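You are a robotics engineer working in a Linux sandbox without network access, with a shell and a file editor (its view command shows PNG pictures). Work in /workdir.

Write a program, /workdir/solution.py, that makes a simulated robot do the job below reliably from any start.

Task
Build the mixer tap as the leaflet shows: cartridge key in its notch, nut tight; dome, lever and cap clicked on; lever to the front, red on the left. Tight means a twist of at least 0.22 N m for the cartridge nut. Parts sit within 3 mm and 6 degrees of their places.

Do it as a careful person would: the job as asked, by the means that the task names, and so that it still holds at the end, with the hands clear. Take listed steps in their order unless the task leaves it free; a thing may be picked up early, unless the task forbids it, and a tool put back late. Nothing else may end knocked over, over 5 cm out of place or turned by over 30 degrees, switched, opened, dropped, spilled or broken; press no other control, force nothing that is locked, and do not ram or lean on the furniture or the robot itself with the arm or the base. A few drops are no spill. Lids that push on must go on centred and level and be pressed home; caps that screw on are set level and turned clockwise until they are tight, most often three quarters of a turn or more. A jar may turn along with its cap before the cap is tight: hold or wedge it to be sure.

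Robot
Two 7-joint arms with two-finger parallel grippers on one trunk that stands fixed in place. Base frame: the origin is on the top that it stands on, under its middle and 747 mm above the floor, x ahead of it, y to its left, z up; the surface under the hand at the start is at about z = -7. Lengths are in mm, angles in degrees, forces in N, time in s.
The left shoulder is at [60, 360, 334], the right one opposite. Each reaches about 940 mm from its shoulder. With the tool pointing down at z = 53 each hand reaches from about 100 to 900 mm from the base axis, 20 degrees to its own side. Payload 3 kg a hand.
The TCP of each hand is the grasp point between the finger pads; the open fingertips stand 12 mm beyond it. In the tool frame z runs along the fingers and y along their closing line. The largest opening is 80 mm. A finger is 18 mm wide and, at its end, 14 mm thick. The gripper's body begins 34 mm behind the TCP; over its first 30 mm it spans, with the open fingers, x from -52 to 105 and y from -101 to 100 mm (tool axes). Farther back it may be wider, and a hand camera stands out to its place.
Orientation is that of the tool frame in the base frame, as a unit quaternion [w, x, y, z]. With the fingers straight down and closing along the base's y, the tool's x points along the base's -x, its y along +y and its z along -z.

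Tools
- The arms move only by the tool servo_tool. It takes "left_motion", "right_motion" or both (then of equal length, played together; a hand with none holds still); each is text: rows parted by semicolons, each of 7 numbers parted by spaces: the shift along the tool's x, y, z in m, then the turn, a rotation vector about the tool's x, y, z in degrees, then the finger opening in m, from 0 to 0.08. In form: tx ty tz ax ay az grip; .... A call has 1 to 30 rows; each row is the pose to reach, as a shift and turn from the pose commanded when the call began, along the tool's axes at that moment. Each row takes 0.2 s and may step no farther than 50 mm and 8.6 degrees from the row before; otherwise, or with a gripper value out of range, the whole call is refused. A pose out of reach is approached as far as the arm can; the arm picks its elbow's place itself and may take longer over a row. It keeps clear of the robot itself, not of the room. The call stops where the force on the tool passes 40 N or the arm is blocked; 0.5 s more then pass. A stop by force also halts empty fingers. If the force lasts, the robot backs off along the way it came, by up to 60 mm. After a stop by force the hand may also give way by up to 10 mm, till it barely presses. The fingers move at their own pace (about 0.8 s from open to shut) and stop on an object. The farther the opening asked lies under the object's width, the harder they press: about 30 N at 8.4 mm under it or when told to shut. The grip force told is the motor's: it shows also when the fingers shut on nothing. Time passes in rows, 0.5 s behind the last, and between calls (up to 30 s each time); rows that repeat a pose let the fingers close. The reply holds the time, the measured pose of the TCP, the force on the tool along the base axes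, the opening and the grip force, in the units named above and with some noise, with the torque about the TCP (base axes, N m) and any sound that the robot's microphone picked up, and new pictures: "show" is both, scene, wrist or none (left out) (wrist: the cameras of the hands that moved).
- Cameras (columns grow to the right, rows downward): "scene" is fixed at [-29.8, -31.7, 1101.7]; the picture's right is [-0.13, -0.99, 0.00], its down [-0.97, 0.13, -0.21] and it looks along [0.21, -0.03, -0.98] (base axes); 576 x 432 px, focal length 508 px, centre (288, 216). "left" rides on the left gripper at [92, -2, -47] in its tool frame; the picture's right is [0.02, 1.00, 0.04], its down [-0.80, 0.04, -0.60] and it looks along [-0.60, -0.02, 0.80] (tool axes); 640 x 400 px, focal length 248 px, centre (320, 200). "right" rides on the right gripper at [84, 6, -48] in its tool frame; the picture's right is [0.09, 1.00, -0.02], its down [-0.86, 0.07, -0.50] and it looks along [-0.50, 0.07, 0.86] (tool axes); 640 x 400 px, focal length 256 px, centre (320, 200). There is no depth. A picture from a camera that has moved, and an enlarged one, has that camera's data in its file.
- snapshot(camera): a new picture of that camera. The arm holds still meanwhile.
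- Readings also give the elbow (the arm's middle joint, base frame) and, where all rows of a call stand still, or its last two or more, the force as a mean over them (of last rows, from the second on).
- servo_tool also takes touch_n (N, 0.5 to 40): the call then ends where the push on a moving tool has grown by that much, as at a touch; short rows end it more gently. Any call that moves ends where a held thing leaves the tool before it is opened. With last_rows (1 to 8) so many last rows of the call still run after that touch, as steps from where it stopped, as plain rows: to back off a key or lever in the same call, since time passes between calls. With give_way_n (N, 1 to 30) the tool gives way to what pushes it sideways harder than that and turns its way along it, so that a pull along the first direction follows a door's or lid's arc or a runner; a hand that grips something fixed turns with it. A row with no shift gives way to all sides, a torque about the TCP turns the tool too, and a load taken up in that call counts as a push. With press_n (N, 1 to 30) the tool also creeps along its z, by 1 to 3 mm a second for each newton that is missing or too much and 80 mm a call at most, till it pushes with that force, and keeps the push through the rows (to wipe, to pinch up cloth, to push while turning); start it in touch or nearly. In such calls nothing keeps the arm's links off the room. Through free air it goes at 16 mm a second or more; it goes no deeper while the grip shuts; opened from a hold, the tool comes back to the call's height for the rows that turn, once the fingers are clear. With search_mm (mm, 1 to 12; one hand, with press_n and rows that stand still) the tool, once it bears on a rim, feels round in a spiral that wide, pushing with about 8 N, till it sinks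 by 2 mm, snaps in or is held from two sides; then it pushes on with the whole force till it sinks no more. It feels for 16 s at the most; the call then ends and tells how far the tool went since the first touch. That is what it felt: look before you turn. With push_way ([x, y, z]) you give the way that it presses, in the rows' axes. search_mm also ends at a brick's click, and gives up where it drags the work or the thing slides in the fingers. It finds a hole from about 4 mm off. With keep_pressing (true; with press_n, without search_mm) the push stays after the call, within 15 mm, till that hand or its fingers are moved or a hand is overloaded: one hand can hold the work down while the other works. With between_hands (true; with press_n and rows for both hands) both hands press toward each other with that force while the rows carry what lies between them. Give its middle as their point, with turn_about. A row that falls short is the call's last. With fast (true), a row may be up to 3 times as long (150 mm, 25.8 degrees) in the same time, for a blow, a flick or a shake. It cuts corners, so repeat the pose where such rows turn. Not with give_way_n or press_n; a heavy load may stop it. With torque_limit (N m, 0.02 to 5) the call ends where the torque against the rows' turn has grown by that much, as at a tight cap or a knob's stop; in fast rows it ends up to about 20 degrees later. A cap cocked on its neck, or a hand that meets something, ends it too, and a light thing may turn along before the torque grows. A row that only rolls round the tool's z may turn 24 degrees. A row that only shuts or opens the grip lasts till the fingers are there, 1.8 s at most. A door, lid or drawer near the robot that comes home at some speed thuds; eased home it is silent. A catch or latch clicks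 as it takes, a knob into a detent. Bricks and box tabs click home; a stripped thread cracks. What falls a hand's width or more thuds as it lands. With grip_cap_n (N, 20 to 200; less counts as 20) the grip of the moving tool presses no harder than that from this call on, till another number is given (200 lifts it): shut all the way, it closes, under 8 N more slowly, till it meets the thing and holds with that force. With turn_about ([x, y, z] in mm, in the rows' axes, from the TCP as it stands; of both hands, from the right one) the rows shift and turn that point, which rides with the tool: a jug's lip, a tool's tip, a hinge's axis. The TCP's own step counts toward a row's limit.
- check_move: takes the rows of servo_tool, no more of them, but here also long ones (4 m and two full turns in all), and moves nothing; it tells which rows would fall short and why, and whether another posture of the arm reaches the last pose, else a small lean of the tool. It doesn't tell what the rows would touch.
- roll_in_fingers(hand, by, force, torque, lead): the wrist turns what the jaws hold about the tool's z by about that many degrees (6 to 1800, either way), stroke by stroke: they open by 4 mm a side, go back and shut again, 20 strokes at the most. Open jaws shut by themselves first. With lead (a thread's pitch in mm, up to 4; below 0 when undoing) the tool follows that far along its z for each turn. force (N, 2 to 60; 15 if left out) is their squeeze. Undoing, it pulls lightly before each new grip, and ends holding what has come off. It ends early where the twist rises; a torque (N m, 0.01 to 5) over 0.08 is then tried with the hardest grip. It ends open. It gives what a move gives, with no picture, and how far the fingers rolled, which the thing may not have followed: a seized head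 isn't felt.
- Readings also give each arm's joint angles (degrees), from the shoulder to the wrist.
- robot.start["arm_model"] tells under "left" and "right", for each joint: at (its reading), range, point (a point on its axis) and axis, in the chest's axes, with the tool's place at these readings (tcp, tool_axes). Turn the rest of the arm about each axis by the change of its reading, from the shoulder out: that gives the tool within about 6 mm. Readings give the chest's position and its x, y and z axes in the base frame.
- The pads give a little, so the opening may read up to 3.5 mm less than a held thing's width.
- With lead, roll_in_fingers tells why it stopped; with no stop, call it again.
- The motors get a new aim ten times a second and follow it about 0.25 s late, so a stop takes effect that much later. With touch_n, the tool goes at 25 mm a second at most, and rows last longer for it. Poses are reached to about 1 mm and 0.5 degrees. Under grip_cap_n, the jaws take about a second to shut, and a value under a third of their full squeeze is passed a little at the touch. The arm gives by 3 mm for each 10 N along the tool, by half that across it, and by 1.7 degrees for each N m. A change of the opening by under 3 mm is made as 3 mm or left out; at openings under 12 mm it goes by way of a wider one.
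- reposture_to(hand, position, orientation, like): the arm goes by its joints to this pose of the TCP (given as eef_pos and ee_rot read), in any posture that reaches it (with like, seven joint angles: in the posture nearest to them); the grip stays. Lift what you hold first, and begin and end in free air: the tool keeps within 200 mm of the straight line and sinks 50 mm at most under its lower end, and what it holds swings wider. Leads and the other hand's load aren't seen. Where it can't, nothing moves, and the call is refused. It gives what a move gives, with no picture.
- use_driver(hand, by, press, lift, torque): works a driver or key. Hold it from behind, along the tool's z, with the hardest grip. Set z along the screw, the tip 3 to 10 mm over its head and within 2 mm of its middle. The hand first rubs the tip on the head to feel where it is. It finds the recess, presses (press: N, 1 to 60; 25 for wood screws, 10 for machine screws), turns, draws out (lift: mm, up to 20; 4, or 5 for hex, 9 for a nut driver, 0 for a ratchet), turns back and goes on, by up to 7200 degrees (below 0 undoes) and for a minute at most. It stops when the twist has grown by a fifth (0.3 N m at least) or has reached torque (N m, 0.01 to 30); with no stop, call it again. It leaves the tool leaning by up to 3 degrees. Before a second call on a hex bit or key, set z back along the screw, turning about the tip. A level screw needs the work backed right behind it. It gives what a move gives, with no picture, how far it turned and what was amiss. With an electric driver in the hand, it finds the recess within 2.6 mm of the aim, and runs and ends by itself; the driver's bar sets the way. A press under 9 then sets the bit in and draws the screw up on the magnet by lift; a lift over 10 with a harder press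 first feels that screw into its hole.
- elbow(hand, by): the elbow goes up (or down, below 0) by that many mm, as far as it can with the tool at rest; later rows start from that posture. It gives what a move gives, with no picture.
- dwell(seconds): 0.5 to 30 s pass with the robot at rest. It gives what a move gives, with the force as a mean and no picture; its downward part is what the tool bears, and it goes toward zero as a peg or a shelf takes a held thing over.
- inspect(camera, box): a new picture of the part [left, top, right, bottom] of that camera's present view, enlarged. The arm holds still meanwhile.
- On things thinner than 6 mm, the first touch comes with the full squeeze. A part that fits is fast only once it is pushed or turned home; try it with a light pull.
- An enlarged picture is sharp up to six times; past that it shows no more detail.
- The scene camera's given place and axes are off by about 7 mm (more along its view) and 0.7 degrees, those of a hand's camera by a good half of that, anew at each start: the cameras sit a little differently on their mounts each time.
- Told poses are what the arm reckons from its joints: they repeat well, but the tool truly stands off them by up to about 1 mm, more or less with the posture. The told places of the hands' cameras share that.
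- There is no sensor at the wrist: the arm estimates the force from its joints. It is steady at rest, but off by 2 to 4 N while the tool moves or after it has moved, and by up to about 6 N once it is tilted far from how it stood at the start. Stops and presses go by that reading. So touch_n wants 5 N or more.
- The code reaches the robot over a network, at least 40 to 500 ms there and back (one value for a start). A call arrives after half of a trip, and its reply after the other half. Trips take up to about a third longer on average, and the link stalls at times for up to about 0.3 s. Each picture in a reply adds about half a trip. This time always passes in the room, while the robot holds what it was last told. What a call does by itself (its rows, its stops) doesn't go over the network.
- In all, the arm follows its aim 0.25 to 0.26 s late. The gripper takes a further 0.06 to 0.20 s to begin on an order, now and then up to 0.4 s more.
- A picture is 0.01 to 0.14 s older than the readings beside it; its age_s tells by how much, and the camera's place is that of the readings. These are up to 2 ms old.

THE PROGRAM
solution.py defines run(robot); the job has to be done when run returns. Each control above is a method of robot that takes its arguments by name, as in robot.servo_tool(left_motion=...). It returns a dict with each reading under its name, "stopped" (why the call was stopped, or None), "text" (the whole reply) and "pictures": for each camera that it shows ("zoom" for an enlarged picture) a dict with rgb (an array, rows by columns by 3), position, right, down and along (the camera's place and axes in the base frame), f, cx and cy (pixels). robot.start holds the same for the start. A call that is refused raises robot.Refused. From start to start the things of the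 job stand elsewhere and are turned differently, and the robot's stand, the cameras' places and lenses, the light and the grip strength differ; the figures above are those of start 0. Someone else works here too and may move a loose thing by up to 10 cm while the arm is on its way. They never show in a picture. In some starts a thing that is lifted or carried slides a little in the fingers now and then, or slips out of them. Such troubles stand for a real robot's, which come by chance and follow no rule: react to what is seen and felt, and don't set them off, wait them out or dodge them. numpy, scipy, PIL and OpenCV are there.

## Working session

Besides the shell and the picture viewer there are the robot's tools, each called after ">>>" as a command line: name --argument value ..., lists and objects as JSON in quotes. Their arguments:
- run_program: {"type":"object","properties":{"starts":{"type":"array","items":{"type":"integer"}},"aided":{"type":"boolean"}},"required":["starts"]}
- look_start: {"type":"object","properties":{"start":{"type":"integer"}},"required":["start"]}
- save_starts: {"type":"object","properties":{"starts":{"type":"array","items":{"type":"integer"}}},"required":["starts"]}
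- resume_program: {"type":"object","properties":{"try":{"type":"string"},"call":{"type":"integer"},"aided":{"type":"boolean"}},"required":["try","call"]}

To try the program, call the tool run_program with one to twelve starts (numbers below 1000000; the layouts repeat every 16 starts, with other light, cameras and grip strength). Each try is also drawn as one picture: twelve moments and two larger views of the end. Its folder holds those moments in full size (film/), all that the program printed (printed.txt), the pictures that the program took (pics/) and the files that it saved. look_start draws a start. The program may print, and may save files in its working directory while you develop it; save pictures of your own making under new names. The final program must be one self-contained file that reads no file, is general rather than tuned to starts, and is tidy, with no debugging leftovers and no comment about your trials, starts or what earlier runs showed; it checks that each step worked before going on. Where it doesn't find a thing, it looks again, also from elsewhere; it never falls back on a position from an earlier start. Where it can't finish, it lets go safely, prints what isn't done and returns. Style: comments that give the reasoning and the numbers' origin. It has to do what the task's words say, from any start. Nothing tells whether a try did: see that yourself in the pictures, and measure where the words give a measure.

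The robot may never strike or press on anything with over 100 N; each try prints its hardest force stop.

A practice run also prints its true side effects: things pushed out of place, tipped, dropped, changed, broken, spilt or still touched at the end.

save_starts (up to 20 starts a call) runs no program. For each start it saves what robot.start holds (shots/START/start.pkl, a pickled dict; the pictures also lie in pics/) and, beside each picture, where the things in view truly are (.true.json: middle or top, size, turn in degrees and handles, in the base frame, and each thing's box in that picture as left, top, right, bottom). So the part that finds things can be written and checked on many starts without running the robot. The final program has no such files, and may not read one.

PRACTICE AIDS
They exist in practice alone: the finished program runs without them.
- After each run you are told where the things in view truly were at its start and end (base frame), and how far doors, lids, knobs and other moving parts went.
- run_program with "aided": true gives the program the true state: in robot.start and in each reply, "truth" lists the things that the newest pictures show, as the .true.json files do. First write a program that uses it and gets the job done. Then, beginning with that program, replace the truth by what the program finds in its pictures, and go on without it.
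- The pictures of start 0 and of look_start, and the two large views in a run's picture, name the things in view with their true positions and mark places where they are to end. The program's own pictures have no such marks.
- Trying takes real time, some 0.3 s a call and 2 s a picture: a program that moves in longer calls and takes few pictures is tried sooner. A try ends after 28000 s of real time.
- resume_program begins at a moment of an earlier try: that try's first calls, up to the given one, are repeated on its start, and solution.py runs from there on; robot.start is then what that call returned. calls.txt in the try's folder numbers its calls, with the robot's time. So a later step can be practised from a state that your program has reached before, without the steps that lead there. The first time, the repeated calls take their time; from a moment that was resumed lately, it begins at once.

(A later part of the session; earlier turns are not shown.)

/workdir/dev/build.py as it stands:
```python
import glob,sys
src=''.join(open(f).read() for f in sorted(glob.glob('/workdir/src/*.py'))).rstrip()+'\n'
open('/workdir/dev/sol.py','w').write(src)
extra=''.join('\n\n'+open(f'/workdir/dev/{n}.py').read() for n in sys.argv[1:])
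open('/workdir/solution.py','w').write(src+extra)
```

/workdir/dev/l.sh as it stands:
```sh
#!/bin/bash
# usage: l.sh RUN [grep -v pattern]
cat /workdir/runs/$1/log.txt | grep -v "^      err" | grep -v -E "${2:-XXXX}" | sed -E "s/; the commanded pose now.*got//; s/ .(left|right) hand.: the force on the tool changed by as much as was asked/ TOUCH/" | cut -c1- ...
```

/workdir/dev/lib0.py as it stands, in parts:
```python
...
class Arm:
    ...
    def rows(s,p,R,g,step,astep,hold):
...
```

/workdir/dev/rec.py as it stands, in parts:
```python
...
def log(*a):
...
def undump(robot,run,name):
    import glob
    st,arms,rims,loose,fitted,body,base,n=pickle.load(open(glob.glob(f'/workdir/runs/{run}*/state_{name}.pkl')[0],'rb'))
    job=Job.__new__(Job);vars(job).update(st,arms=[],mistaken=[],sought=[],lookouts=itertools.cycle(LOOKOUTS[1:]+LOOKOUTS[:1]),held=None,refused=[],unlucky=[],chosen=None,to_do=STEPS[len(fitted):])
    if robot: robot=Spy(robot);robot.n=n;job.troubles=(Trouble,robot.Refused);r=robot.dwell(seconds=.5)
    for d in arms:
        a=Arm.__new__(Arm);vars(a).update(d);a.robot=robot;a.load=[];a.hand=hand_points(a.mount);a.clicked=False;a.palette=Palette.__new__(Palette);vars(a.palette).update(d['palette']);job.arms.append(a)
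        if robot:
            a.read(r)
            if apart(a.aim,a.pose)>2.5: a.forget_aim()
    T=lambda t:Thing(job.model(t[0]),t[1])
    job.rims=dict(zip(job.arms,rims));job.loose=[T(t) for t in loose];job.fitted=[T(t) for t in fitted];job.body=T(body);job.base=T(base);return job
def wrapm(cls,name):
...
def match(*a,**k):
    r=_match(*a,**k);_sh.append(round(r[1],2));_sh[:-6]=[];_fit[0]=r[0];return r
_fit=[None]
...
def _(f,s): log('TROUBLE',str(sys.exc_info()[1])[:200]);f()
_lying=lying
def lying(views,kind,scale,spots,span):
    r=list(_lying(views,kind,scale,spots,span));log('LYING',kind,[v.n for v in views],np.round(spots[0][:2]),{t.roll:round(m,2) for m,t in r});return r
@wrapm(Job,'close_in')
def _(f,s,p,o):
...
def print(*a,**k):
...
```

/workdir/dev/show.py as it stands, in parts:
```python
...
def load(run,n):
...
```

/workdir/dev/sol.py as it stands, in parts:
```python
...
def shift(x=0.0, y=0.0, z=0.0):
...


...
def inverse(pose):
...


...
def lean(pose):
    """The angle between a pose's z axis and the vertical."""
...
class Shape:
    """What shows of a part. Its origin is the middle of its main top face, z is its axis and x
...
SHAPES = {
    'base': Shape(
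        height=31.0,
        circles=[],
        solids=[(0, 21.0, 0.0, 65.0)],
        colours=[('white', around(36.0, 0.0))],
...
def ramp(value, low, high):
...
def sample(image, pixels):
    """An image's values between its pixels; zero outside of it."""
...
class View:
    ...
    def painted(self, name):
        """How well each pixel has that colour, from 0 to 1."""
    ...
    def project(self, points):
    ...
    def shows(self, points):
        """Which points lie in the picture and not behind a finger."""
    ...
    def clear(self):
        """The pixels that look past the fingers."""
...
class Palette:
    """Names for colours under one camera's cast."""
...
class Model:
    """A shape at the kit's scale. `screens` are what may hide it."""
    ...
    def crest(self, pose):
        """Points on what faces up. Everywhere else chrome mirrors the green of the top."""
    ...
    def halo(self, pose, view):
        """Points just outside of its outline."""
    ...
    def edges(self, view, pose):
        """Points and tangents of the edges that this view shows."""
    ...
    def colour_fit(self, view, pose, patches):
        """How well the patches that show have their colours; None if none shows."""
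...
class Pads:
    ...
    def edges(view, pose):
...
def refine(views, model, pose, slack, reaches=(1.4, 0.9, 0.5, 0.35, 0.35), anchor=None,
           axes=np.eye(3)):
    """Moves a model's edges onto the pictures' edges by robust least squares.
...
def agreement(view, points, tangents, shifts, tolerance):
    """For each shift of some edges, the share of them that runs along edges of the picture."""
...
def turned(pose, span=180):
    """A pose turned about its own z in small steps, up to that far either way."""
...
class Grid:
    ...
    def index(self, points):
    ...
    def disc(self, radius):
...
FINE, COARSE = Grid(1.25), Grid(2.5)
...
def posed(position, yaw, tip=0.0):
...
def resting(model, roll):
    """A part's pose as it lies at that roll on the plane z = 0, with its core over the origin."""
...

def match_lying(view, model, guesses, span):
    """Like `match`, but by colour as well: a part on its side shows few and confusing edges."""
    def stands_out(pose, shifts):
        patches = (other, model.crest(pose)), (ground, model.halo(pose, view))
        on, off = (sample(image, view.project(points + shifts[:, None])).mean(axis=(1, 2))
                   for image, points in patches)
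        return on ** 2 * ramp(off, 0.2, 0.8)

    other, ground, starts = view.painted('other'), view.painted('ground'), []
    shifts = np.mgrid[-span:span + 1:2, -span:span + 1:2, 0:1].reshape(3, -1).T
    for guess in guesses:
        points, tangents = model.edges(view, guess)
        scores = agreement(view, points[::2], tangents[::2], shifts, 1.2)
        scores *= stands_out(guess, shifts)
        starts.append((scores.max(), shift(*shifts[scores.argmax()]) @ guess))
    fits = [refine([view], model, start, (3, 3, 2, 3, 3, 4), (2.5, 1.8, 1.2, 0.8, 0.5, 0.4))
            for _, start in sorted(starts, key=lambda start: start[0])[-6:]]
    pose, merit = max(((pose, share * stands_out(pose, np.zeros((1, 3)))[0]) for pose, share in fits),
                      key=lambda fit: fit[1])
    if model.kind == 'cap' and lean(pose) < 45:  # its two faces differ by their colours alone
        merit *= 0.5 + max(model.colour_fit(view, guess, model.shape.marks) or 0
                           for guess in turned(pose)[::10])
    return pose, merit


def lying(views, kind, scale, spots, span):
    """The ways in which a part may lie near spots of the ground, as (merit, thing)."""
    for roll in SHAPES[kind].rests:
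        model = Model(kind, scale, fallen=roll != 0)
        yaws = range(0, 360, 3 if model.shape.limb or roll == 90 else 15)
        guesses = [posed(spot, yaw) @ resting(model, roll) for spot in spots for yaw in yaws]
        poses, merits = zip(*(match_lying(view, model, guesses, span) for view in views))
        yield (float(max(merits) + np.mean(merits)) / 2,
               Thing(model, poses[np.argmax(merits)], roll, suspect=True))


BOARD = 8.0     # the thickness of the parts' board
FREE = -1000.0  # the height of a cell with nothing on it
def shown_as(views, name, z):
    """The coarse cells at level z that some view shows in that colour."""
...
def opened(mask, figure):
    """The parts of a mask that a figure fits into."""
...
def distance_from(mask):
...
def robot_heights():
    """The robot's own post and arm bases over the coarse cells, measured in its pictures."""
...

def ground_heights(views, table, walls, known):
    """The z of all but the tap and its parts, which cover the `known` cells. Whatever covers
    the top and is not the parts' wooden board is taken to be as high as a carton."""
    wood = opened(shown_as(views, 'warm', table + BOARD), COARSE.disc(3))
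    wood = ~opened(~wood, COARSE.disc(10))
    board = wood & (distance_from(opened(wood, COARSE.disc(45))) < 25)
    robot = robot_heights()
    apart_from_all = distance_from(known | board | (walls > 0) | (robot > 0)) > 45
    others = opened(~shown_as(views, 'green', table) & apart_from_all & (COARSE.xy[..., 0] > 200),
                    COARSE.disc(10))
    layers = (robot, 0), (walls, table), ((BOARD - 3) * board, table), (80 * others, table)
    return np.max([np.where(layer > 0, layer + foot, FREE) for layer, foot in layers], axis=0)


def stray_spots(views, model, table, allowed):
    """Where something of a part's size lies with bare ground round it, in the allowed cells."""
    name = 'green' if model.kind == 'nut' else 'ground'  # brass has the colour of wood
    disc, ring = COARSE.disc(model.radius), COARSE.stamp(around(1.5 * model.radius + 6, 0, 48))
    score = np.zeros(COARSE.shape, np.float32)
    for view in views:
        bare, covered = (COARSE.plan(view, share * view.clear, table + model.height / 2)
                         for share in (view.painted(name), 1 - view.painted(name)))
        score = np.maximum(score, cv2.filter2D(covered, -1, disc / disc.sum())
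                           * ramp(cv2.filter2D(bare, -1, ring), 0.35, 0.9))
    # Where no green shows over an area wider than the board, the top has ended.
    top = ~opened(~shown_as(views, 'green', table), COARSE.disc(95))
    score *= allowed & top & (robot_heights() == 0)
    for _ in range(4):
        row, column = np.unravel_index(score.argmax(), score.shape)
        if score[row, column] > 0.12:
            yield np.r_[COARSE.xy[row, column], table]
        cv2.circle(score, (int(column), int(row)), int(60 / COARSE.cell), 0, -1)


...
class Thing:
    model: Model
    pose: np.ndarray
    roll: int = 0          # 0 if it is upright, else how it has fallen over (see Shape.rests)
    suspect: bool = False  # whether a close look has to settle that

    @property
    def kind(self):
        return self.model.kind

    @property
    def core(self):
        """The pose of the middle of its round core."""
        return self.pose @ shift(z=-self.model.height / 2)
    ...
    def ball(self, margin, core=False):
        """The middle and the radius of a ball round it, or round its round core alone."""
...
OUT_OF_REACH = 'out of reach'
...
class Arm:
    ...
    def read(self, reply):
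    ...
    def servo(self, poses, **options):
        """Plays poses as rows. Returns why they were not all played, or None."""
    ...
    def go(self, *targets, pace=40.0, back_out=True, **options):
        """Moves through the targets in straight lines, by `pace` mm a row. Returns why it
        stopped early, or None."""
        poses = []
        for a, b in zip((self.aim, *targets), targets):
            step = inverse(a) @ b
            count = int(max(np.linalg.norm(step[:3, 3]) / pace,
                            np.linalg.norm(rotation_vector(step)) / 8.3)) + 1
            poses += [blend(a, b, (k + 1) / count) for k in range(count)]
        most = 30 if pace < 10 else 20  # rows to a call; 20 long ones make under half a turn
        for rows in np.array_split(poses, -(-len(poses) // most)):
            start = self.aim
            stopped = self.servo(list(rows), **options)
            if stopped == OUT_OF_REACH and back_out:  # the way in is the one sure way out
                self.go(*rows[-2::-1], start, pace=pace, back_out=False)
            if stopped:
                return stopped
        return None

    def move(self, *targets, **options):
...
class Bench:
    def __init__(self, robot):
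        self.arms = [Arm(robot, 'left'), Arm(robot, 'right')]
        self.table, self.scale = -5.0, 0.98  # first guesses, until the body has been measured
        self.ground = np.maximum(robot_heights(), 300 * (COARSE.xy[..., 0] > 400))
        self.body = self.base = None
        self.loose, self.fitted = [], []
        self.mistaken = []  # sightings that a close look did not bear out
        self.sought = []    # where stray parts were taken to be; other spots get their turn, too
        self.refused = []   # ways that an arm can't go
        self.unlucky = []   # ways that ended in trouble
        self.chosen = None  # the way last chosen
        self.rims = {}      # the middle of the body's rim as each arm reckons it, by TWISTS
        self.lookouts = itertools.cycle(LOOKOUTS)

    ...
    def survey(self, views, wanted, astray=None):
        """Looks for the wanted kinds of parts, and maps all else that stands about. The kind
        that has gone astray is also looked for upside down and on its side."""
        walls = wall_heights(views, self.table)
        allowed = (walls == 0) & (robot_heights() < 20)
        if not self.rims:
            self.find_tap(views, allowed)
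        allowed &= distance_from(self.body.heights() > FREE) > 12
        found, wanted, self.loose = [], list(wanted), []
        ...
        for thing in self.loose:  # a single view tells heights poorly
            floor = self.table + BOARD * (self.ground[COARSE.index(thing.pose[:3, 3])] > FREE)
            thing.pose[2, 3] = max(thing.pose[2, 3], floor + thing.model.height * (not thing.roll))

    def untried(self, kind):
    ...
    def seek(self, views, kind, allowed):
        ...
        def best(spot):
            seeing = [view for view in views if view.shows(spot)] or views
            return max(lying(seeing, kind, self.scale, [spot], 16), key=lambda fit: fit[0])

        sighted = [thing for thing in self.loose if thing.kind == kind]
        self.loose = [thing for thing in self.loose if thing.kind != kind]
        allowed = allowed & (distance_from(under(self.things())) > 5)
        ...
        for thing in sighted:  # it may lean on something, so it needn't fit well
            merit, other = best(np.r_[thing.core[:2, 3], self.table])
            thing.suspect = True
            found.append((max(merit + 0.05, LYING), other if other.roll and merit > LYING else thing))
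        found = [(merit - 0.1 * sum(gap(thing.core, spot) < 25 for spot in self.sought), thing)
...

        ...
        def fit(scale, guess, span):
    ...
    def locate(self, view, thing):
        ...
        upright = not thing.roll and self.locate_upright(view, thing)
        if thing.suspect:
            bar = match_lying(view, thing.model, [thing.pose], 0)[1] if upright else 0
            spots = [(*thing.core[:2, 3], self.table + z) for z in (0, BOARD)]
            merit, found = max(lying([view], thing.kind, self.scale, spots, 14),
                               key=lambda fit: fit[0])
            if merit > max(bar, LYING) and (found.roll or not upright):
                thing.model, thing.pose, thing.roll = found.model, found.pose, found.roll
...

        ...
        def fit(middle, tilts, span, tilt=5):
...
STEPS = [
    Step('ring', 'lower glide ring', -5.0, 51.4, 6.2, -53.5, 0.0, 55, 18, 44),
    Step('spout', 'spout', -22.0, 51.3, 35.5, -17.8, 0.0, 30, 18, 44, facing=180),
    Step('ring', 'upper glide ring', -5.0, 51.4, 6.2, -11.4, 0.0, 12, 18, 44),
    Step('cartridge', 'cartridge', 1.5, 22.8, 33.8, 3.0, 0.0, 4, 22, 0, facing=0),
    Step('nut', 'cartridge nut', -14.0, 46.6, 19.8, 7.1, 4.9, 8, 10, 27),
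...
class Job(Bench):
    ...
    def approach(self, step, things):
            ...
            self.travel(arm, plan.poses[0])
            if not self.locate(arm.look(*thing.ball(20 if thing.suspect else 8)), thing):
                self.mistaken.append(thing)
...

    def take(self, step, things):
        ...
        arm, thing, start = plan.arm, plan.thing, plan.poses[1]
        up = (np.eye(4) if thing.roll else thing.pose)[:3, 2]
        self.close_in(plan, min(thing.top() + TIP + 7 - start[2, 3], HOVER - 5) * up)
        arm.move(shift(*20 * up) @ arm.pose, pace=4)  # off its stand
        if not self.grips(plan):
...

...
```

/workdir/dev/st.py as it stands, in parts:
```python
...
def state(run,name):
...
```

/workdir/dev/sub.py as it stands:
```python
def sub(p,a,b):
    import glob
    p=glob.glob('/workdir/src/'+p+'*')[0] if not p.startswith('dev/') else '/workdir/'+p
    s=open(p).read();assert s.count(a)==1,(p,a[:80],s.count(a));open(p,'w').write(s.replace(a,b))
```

```bash
cd /workdir && W=200 dev/l.sh 055_start22 "check_move|FIND" | awk '/^MADE topple/{f=1} f' > /tmp/l22; grep -n -E "^(PLAN|TROUBLE|OVER|LOCATE|SETDOWN)" /tmp/l22 | head -20 | cut -c1-130; grep -B14 -m1 "^TROUBLE" /tmp/l22; grep -B8 "^TROUBLE.*force" /tmp/l22
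```

```text
37:TROUBLE the left hand was held up (out of reach)
74:TROUBLE the right hand was held up (stopped in row 5 (right hand): the force on the tool passed its limit at 40 N (the readings
104:LOCATE cap v25 [320.1 -389.9 8.4|y54.0 l87.3] -> [326.4 -395.7 14.0|y50.2 l86.7] 0 True
117:LOCATE cap v26 [326.4 -395.7 14.0|y50.2 l86.7] -> [326.6 -395.5 13.7|y51.0 l85.4] 0 True
118:PLAN right 98 [313.7 -385.1 19.2|y-39.0 l25.4] rel [-0.0 6.8 -16.1|y-90.0 l60.0] ASIDE
123:TROUBLE the red and blue cap is not between the fingers
161:LOCATE spout v29 [191.0 128.1 34.6|y-2.6 l12.4] -> [190.4 127.3 36.9|y-1.1 l12.9] 0.83 True
162:PLAN left 131 [188.6 127.6 29.3|y42.9 l11.0] rel [0.0 0.0 -7.9|y45.0 l10.0] ASIDE
182:OVER right 0 rel [76.0 2.3 2.8|y-90.0 l74.8] giver [-0.5 0.1 -7.7|y45.0 l10.1] [np.float64(0.83)]
191:TROUBLE the left hand was held up (out of reach)
217:SETDOWN spout [394.2 -399.5 22.3|y179.3 l90.0]
253:LOCATE lever v33 [275.8 -205.6 23.4|y-73.1 l0.0] -> [276.2 -205.4 24.1|y-73.2 l0.6] 0.71 True
254:PLAN left 0 [276.2 -205.5 16.2|y-52.2 l10.6] rel [0.0 0.0 -7.9|y21.0 l10.0] 
271:OVER right 0 rel [0.0 0.0 -16.8|y-37.8 l0.0] giver [-0.4 -0.2 -18.2|y159.0 l9.8] [np.float64(0.71)]
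296:SETDOWN lever [330.1 -200.0 -0.3|y0.1 l2.9]
329:LOCATE lever v37 [331.8 -196.8 -2.4|y-0.1 l4.0] -> [332.5 -198.6 -0.7|y-0.8 l2.4] 0 True
330:PLAN left 0 [333.2 -198.7 16.1|y-22.2 l2.4] rel [0.0 0.0 -16.8|y21.4 l0.0] ASIDE
349:OVER right -56 rel [0.0 0.0 -8.9|y144.5 l0.0] giver [-1.5 0.4 -18.1|y20.1 l1.8] [np.float64(0.7), np.float64(0.71)]
375:SETDOWN lever [330.5 -200.3 24.0|y-135.0 l0.1]
391:LOCATE lever v41 [330.5 -200.3 24.0|y-135.0 l0.1] -> [332.5 -199.5 23.9|y-135.2 l0.6] 0.66 True
LYING cap [19, 20] [300. 138.] {0: 0.26, 90: 0.52, 180: 0.46}
LYING cap [19, 20] [362. 258.] {0: 0.15, 90: 0.42, 180: 0.23}
LYING cap [19, 20] [ 330. -407.] {0: 0.37, 90: 0.68, 180: 0.53}
 #197 s r 7  [358.7,-242.1,386.4] w13.6 F[2,4,0] T[-0.3,0.23,0.24] q[2,-26,9,135,15,97,22] 
 #198 s r 7  [404.0,-420.6,391.2] w13.6 F[2,3,0] T[-0.21,0.26,0.17] q[-10,-26,-3,134,5,89,20] 
 #199 s r 8  [339.7,-612.1,396.8] w13.6 F[3,3,1] T[-0.14,0.31,0.2] q[-24,-29,-16,135,-5,81,17] 
 #200 s r 12  [200.4,-734.9,399.6] w13.6 F[1,3,-1] T[-0.2,0.07,0.1] q[-37,-32,-28,136,-15,74,14] 
 #201 s r 1  [200.6,-734.9,399.6] w13.6 F[1,3,-1] T[-0.25,0.06,0.08] q[-37,-32,-27,136,-15,74,14] 
 #204 s l 8  [324.3,51.0,319.3] w79.8 F[-1,0,0] T[-0.08,-0.23,0.13] q[18,-2,30,121,2,95,1] 
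 #205 reposture_to l 1 {'hand': 'left', 'position': [324.07881889170403, 50.75080300305869, 319.7632457036546], 'orientation': [-0.2651585157754222, 0.3805124336906288, 0.8784595161303524, 0.114935320
 #206 s l 8  [353.7,-99.9,233.1] w79.8 F[0,2,0] T[-0.23,-0.11,-0.09] q[50,20,17,107,-27,80,-32] 
 #207 s l 7  [350.3,-241.7,158.7] w79.8 F[0,1,0] T[-0.21,0.01,-0.21] q[53,35,20,99,-51,58,-62] 
 #208 s l 7  [339.0,-307.5,124.3] w79.8 F[-1,2,1] T[-0.25,-0.12,-0.18] q[33,55,50,91,-81,63,-73] left hand out of reach, approached as far as the arm can: row 4 (row 4: the arm would meet the other ar
 #209 s l 9  [338.8,-307.4,124.2] w79.8 F[-1,2,1] T[-0.24,-0.12,-0.18] q[33,55,50,91,-81,62,-73] left hand out of reach, approached as far as the arm can: row 1 (row 1: the arm would meet the other ar
TROUBLE the left hand was held up (out of reach)
 #246 s l 6  [199.7,735.1,399.9] w14.0 F[0,0,0] T[-0.02,-0.03,-0.08] q[-52,-30,-15,137,-8,72,7] 
 #247 s l 1  [200.1,735.0,400.0] w14.0 F[0,0,0] T[-0.03,-0.03,-0.07] q[-52,-30,-15,137,-8,72,8] 
 #250 s r 8  [330.5,-205.8,356.2] w80.1 F[2,5,2] T[-0.35,-0.01,0.3] q[5,-24,12,138,19,98,22] 
 #251 s r 8  [329.9,-285.2,264.9] w80.1 F[2,4,0] T[-0.19,0.2,0.39] q[-2,-23,6,152,18,84,21] 
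 #252 s r 8  [438.6,-396.4,194.2] w80.1 F[3,3,1] T[-0.23,0.15,0.13] q[-7,-11,2,152,-2,49,-7] 
 #253 s r 8  [579.4,-533.6,194.7] w80.1 F[1,3,0] T[-0.25,-0.02,-0.01] q[-13,8,-7,133,33,33,-84] 
 #254 s r 4  [578.8,-533.8,94.2] w80.1 F[3,2,2] T[-0.04,0.29,0.03] q[-17,22,-2,131,46,23,-98] 
 #255 s r 5 {'touch_n': 10} [578.8,-534.3,80.1] w80.1 F[2,1,2] T[-0.08,0.06,0.07] q[-17,24,-1,130,48,22,-100] stops so far: 1, the hardest at 40 N | stopped in row 5 (right hand): the force on the too
TROUBLE the right hand was held up (stopped in row 5 (right hand): the force on the tool passed its limit at 40 N (the readings are from after the stop))
```

```bash
cd /workdir && cat > /tmp/e.py <<'E'
from sub import sub
s=open('/workdir/src/4_survey.py').read()
a=s.index('def match_lying');b=s.index('BOARD = 8.0')
s=s[:a]+'''def match_lying(view, model, roll, guesses, span):
    """Like `match`, but also by colour, for a part on its side shows few and confusing edges,
    and by the slant at which it would rest, for the spout looks much the same upside down."""
    def stands_out(pose, shifts):
        patches = (other, model.crest(pose)), (ground, model.halo(pose, view))
        on, off = (sample(image, view.project(points + shifts[:, None])).mean(axis=(1, 2))
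                   for image, points in patches)
        return on ** 2 * ramp(off, 0.2, 0.8)

    def settled(start):
        pose, share = refine([view], model, start, (3, 3, model.reach / 50, 3, 3, 4),
                             (2.5, 1.8, 1.2, 0.8, 0.5, 0.4))
        slant = lean(pose @ inverse(resting(model, roll)))
        return pose, share * stands_out(pose, np.zeros((1, 3)))[0] * ramp(slant, 30, 8)

    other, ground, starts = view.painted('other'), view.painted('ground'), []
    shifts = np.mgrid[-span:span + 1:2, -span:span + 1:2, 0:1].reshape(3, -1).T
    for guess in guesses:
        points, tangents = model.edges(view, guess)
        scores = agreement(view, points[::2], tangents[::2], shifts, 1.2)
        scores *= stands_out(guess, shifts)
        starts.append((scores.max(), shift(*shifts[scores.argmax()]) @ guess))
    starts.sort(key=lambda start: -start[0])
    pose, merit = max((settled(start) for _, start in starts[:6]), key=lambda fit: fit[1])
    if model.kind == 'cap' and not roll:  # its two faces differ by their colours alone
        merit *= 0.5 + max(model.colour_fit(view, guess, model.shape.marks) or 0
                           for guess in turned(pose)[::10])
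    return pose, merit


def lying(views, kind, scale, spot):
    """How a part most likely lies near a spot of the ground, as (merit, thing)."""
    def at(roll):
        model = Model(kind, scale, fallen=roll != 0)
        yaws = range(0, 360, 3 if model.shape.limb or roll == 90 else 15)
        guesses = [posed(spot, yaw) @ resting(model, roll) for yaw in yaws]
        poses, merits = zip(*(match_lying(view, model, roll, guesses, 16) for view in views))
        return (max(merits) + np.mean(merits)) / 2, Thing(model, poses[np.argmax(merits)], roll)

    return max(map(at, SHAPES[kind].rests), key=lambda fit: fit[0])


'''+s[b:]
open('/workdir/src/4_survey.py','w').write(s)
sub('4','''def ground_heights(views, table, walls, known):
    """The z of all but the tap and its parts, which cover the `known` cells. Whatever covers
    the top and is not the parts' wooden board is taken to be as high as a carton."""
    wood = opened(shown_as(views, 'warm', table + BOARD), COARSE.disc(3))
    wood = ~opened(~wood, COARSE.disc(10))
    board = wood & (distance_from(opened(wood, COARSE.disc(45))) < 25)
    robot = robot_heights()
''','''def board_cells(views, table):
    """Where the parts' wooden board lies."""
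    wood = opened(shown_as(views, 'warm', table + BOARD), COARSE.disc(3))
    wood = ~opened(~wood, COARSE.disc(10))
    return wood & (distance_from(opened(wood, COARSE.disc(45))) < 25)


def ground_heights(views, table, walls, known):
    """The z of all but the tap and its parts, which cover the `known` cells. Whatever covers
    the top and is not the board is taken to be as high as a carton."""
    board, robot = board_cells(views, table), robot_heights()
''')
sub('4','''    # Where no green shows over an area wider than the board, the top has ended.
    top = ~opened(~shown_as(views, 'green', table), COARSE.disc(95))
    score *= allowed & top & (robot_heights() == 0)
''','''    # What is wider than any part is a carton; what is wider than the board lies beyond the top.
    covered, board = ~shown_as(views, 'green', table), opened(board_cells(views, table), COARSE.disc(60))
    wide = opened(covered & ~board, COARSE.disc(32)) | opened(covered, COARSE.disc(120))
    score *= allowed & (distance_from(wide) > 5) & (robot_heights() == 0)
''')
sub('4','''    roll: int = 0          # 0 if it is upright, else how it has fallen over (see Shape.rests)
    suspect: bool = False  # whether a close look has to settle that
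''','''    roll: int = 0  # 0 if it is upright, else how it has fallen over (see Shape.rests)
''')
sub('6','''            seeing = [view for view in views if view.shows(spot)] or views
            return max(lying(seeing, kind, self.scale, [spot], 16), key=lambda fit: fit[0])

''','''            seeing = [view for view in views if view.shows(spot)] or views
            return lying(seeing, kind, self.scale, self.below(spot))

        self.suspect.add(kind)
''')
sub('6','''best(np.r_[thing.core[:2, 3], self.table])
            thing.suspect = True
''','''best(thing.core[:3, 3])
''')
sub('6','''            floor = self.table + BOARD * (self.ground[COARSE.index(thing.pose[:3, 3])] > FREE)
            thing.pose[2, 3] = max(thing.pose[2, 3], floor + thing.model.height * (not thing.roll))
''','''            if not thing.roll:
                floor = self.below(thing.pose[:3, 3])[2]
                thing.pose[2, 3] = max(thing.pose[2, 3], floor + thing.model.height)

    def below(self, point):
        """The spot of the top or the board under a point."""
        return np.r_[point[:2], self.table + BOARD * (self.ground[COARSE.index(point)] > FREE)]
''')
sub('6','''        if thing.suspect:
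            bar = match_lying(view, thing.model, [thing.pose], 0)[1] if upright else 0
            spots = [(*thing.core[:2, 3], self.table + z) for z in (0, BOARD)]
            merit, found = max(lying([view], thing.kind, self.scale, spots, 14),
                               key=lambda fit: fit[0])
''','''        if thing.kind in self.suspect and thing.model.shape.rests and thing in self.loose:
            bar = match_lying(view, thing.model, 0, [thing.pose], 0)[1] if upright else 0
            merit, found = lying([view], thing.kind, self.scale, self.below(thing.core[:3, 3]))
''')
sub('6','''        self.mistaken = []  #''','''        self.suspect = set()  # the kinds of parts that may have fallen over
        self.mistaken = []  #''')
sub('7','thing.ball(20 if thing.suspect else 8)','thing.ball(20 if step.kind in self.suspect else 8)')
sub('7',', suspect=True)',')')
sub('7','''        up = (np.eye(4) if thing.roll else thing.pose)[:3, 2]
''','''        up = (np.eye(4) if thing.roll else thing.pose)[:3, 2]
        self.suspect.add(step.kind)
''')
sub('5','''        for rows in np.array_split(poses, -(-len(poses) // most)):
            start = self.aim
            stopped = self.servo(list(rows), **options)
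            if stopped == OUT_OF_REACH and back_out:  # the way in is the one sure way out
                self.go(*rows[-2::-1], start, pace=pace, back_out=False)
            if stopped:
                return stopped
        return None
''','''        start, rows = self.aim, list(np.array_split(poses, -(-len(poses) // most))[0])
        stopped = self.servo(rows, **options)
        if stopped == OUT_OF_REACH and back_out:  # the way in is the one sure way out
            self.go(*rows[-2::-1], start, pace=pace, back_out=False)
        if stopped or len(rows) == len(poses):
            return stopped
        return self.go(*poses[len(rows):], pace=pace, back_out=back_out, **options)
''')
sub('dev/st.py','sought=[],','sought=[],suspect=set(),')
sub('dev/rec.py','sought=[],','sought=[],suspect=set(),')
s=open('/workdir/dev/rec.py').read()
a=s.index('_lying=lying');b=s.index("@wrapm(Job,'close_in')")
s=s[:a]+'''_lying=lying;_ml=match_lying;_mls=[]
def match_lying(v,m,roll,*a): r=_ml(v,m,roll,*a);_mls.append('%d:%.2f'%(roll,r[1]));return r
def lying(views,kind,scale,spot):
    r=_lying(views,kind,scale,spot);log('LYING',kind,[v.n for v in views],np.round(spot[:2]),*_mls);_mls.clear();return r
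'''+s[b:]
s=s.replace("_sh.append(round(r[1],2))","_sh.append(round(float(r[1]),2))")
open('/workdir/dev/rec.py','w').write(s)
E
dev/py /tmp/e.py; python3 dev/build.py; cat > dev/t_seek.py <<'E'
from st import *
import sol,time,re
from multiprocessing import Pool
_l=sol.lying;L=[]
def ly(views,kind,scale,spot):
    r=_l(views,kind,scale,spot);L.append('(%d,%d) %d:%.2f'%(*spot[:2],r[1].roll,r[0]));return r
sol.lying=ly
def one(c):
    cv2.setNumThreads(1);run,k,n,kind,true=c;L.clear()
    job=state(run,k);V=[load(run,i) for i in(n,n+1)]
    for v in V: v.palette=Palette(v)
    job.survey(V,[s.kind for s in job.to_do],kind)
    return '%s %s %s %s | %s'%(run,kind,true,[(t.core[:2,3].round().tolist(),t.roll) for t in job.loose if t.kind==kind],' '.join(L))
C=[('043_start160',7,45,'lever',180),('043_start171',7,59,'lever',180),('041_start144',1,28,'spout',180),('044_start20','o',22,'spout',90),('044_start23','o',22,'spout',90),('044_start23','o',22,'nut',180),('044_start20','o',22,'cap',0),('054_start25','o',24,'cap',180),('054_start25','o',48,'spout',180),('054_start25','o',42,'dome',180)]
for f in sorted(glob.glob('/workdir/runs/055*/log.txt')):
    for m in re.finditer(r'MADE \w+ (\d) (.*)\nSTATE (o\d)[\s\S]*?view (\d+) overviews',open(f).read()): C.append((f.split('/')[-2],m[3],int(m[4]),STEPS[int(m[1])].kind,m[2]))
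if __name__=='__main__':
    for r in Pool(2).imap(one,C): print(r)
E
export OMP_NUM_THREADS=1 OPENBLAS_NUM_THREADS=1; time dev/py dev/t_seek.py
```

```text
043_start160 lever 180 [([402.0, -467.0], 180)] | (405,-472) 180:0.76 (162,-152) -90:0.20 (547,-630) -90:0.39 (545,-692) 90:0.41 (150,-148) -90:0.19
043_start171 lever 180 [([220.0, -28.0], 180)] | (220,-25) 180:0.69 (210,127) -90:0.12 (190,-77) 90:0.15 (207,67) -90:0.14 (220,-28) 180:0.69
041_start144 spout 180 [([187.0, -71.0], 180)] | (387,-390) 0:0.08 (282,-32) 90:0.11 (247,-570) 90:0.09 (222,-55) 180:0.21 (182,-74) 180:0.72
044_start20 spout 90 [] | (215,-320) -90:0.05 (325,127) 90:0.23 (147,-257) 0:0.09 (145,260) 180:0.07
044_start23 spout 90 [([180.0, -143.0], -90)] | (175,-135) -90:0.46 (282,-152) 0:0.18 (392,-27) -90:0.09 (147,-260) 0:0.11 (348,366) 90:0.31
044_start23 nut 180 [([255.0, -198.0], 180)] | (170,-130) 180:0.18 (255,-197) 180:0.75 (160,-190) 0:0.05 (285,-140) 0:0.17 (255,-199) 180:0.72
044_start20 cap 0 [([402.0, -132.0], 0)] | (402,-132) 0:0.78 (435,-455) 90:0.63 (275,222) 90:0.69 (395,140) 90:0.49 (401,-132) 0:0.77
054_start25 cap 180 [([450.0, -360.0], 180)] | (250,-352) 90:0.31 (452,-365) 180:0.75 (517,440) 90:0.54 (320,232) 90:0.56 (450,-359) 180:0.75
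054_start25 spout 180 [([371.0, -320.0], 180)] | (567,-465) 90:0.31 (327,-332) 90:0.06 (630,-430) 90:0.15 (267,-330) -90:0.08 (377,-321) 180:0.61
054_start25 dome 180 [([491.0, 439.0], 180)] | (497,447) 180:0.36 (417,-460) 0:0.09 (270,-335) 0:0.04 (330,-337) 180:0.03 (480,427) 180:0.36
055_start17 lever -90 [411. 400.  19.] [([408.0, 399.0], -90)] | (277,-205) 90:0.21 (295,-800) 0:0.13 (357,-795) 180:0.13 (415,397) -90:0.41 (286,-765) 90:0.13
055_start17 cap 90 [463. 280.   8.] [([460.0, 280.0], 90)] | (462,285) 90:0.60 (255,-345) 90:0.40 (-160,240) 90:0.08 (280,-207) 90:0.39
055_start17 cartridge 90 [342. 391.  10.] [([342.0, 391.0], 90)] | (347,392) 90:0.60 (527,480) 90:0.04 (557,417) 90:0.11 (-75,275) 90:0.13
055_start17 spout 180 [250.   0.  18.] [([250.0, -2.0], 180)] | (-160,217) 0:0.08 (377,457) -90:0.04 (310,-337) 180:0.04 (147,-5) -90:0.08 (256,0) 180:0.64
055_start21 lever -90 [ 490. -403.   18.] [([358.0, -737.0], 0)] | (535,-260) 180:0.24 (132,-800) 0:0.10 (735,322) 180:0.08 (412,-175) 180:0.12 (357,-737) -90:0.17
055_start21 cartridge 90 [ 487. -251.    6.] [([489.0, -249.0], 90)] | (487,-252) 90:0.46 (110,-797) 90:0.07 (420,225) 0:0.17 (412,-175) 90:0.13
055_start21 spout 180 [370. 400.  15.] [([369.0, 401.0], 180)] | (502,-297) -90:0.03 (600,495) 90:0.07 (267,412) -90:0.07 (327,407) 0:0.04 (369,401) 180:0.62
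055_start22 cap 90 [ 321. -392.    8.] [([325.0, -395.0], 90)] | (325,-395) 90:0.65 (302,-297) 90:0.68 (300,137) 90:0.51 (362,257) 90:0.44 (329,-406) 90:0.66
055_start22 lever 180 [ 331. -200.   13.] [([332.0, -198.0], 180)] | (415,-405) 180:0.27 (332,-195) 180:0.51 (272,-200) 0:0.08 (190,62) -90:0.22 (334,-198) 180:0.53
real	3m45.660s
user	6m57.485s
sys	0m2.488s
```

```bash
cd /workdir && ls && wc -l src/*.py && cat dev/build.py && ls bak
```

```text
bak
dev
pics
runs
shots
solution.py
src
start0
    87 src/1_head.py
   141 src/2_shapes.py
   384 src/3_vision.py
   355 src/4_survey.py
   292 src/5_arm.py
   333 src/6_bench.py
   667 src/7_job.py
  2259 total
import glob,sys
src=''.join(open(f).read() for f in sorted(glob.glob('/workdir/src/*.py'))).rstrip()+'\n'
open('/workdir/dev/sol.py','w').write(src)
extra=''.join('\n\n'+open(f'/workdir/dev/{n}.py').read() for n in sys.argv[1:])
open('/workdir/solution.py','w').write(src+extra)
src_029
src_032
src_034
src_036
src_039
src_040
src_041
src_043
src_a
```

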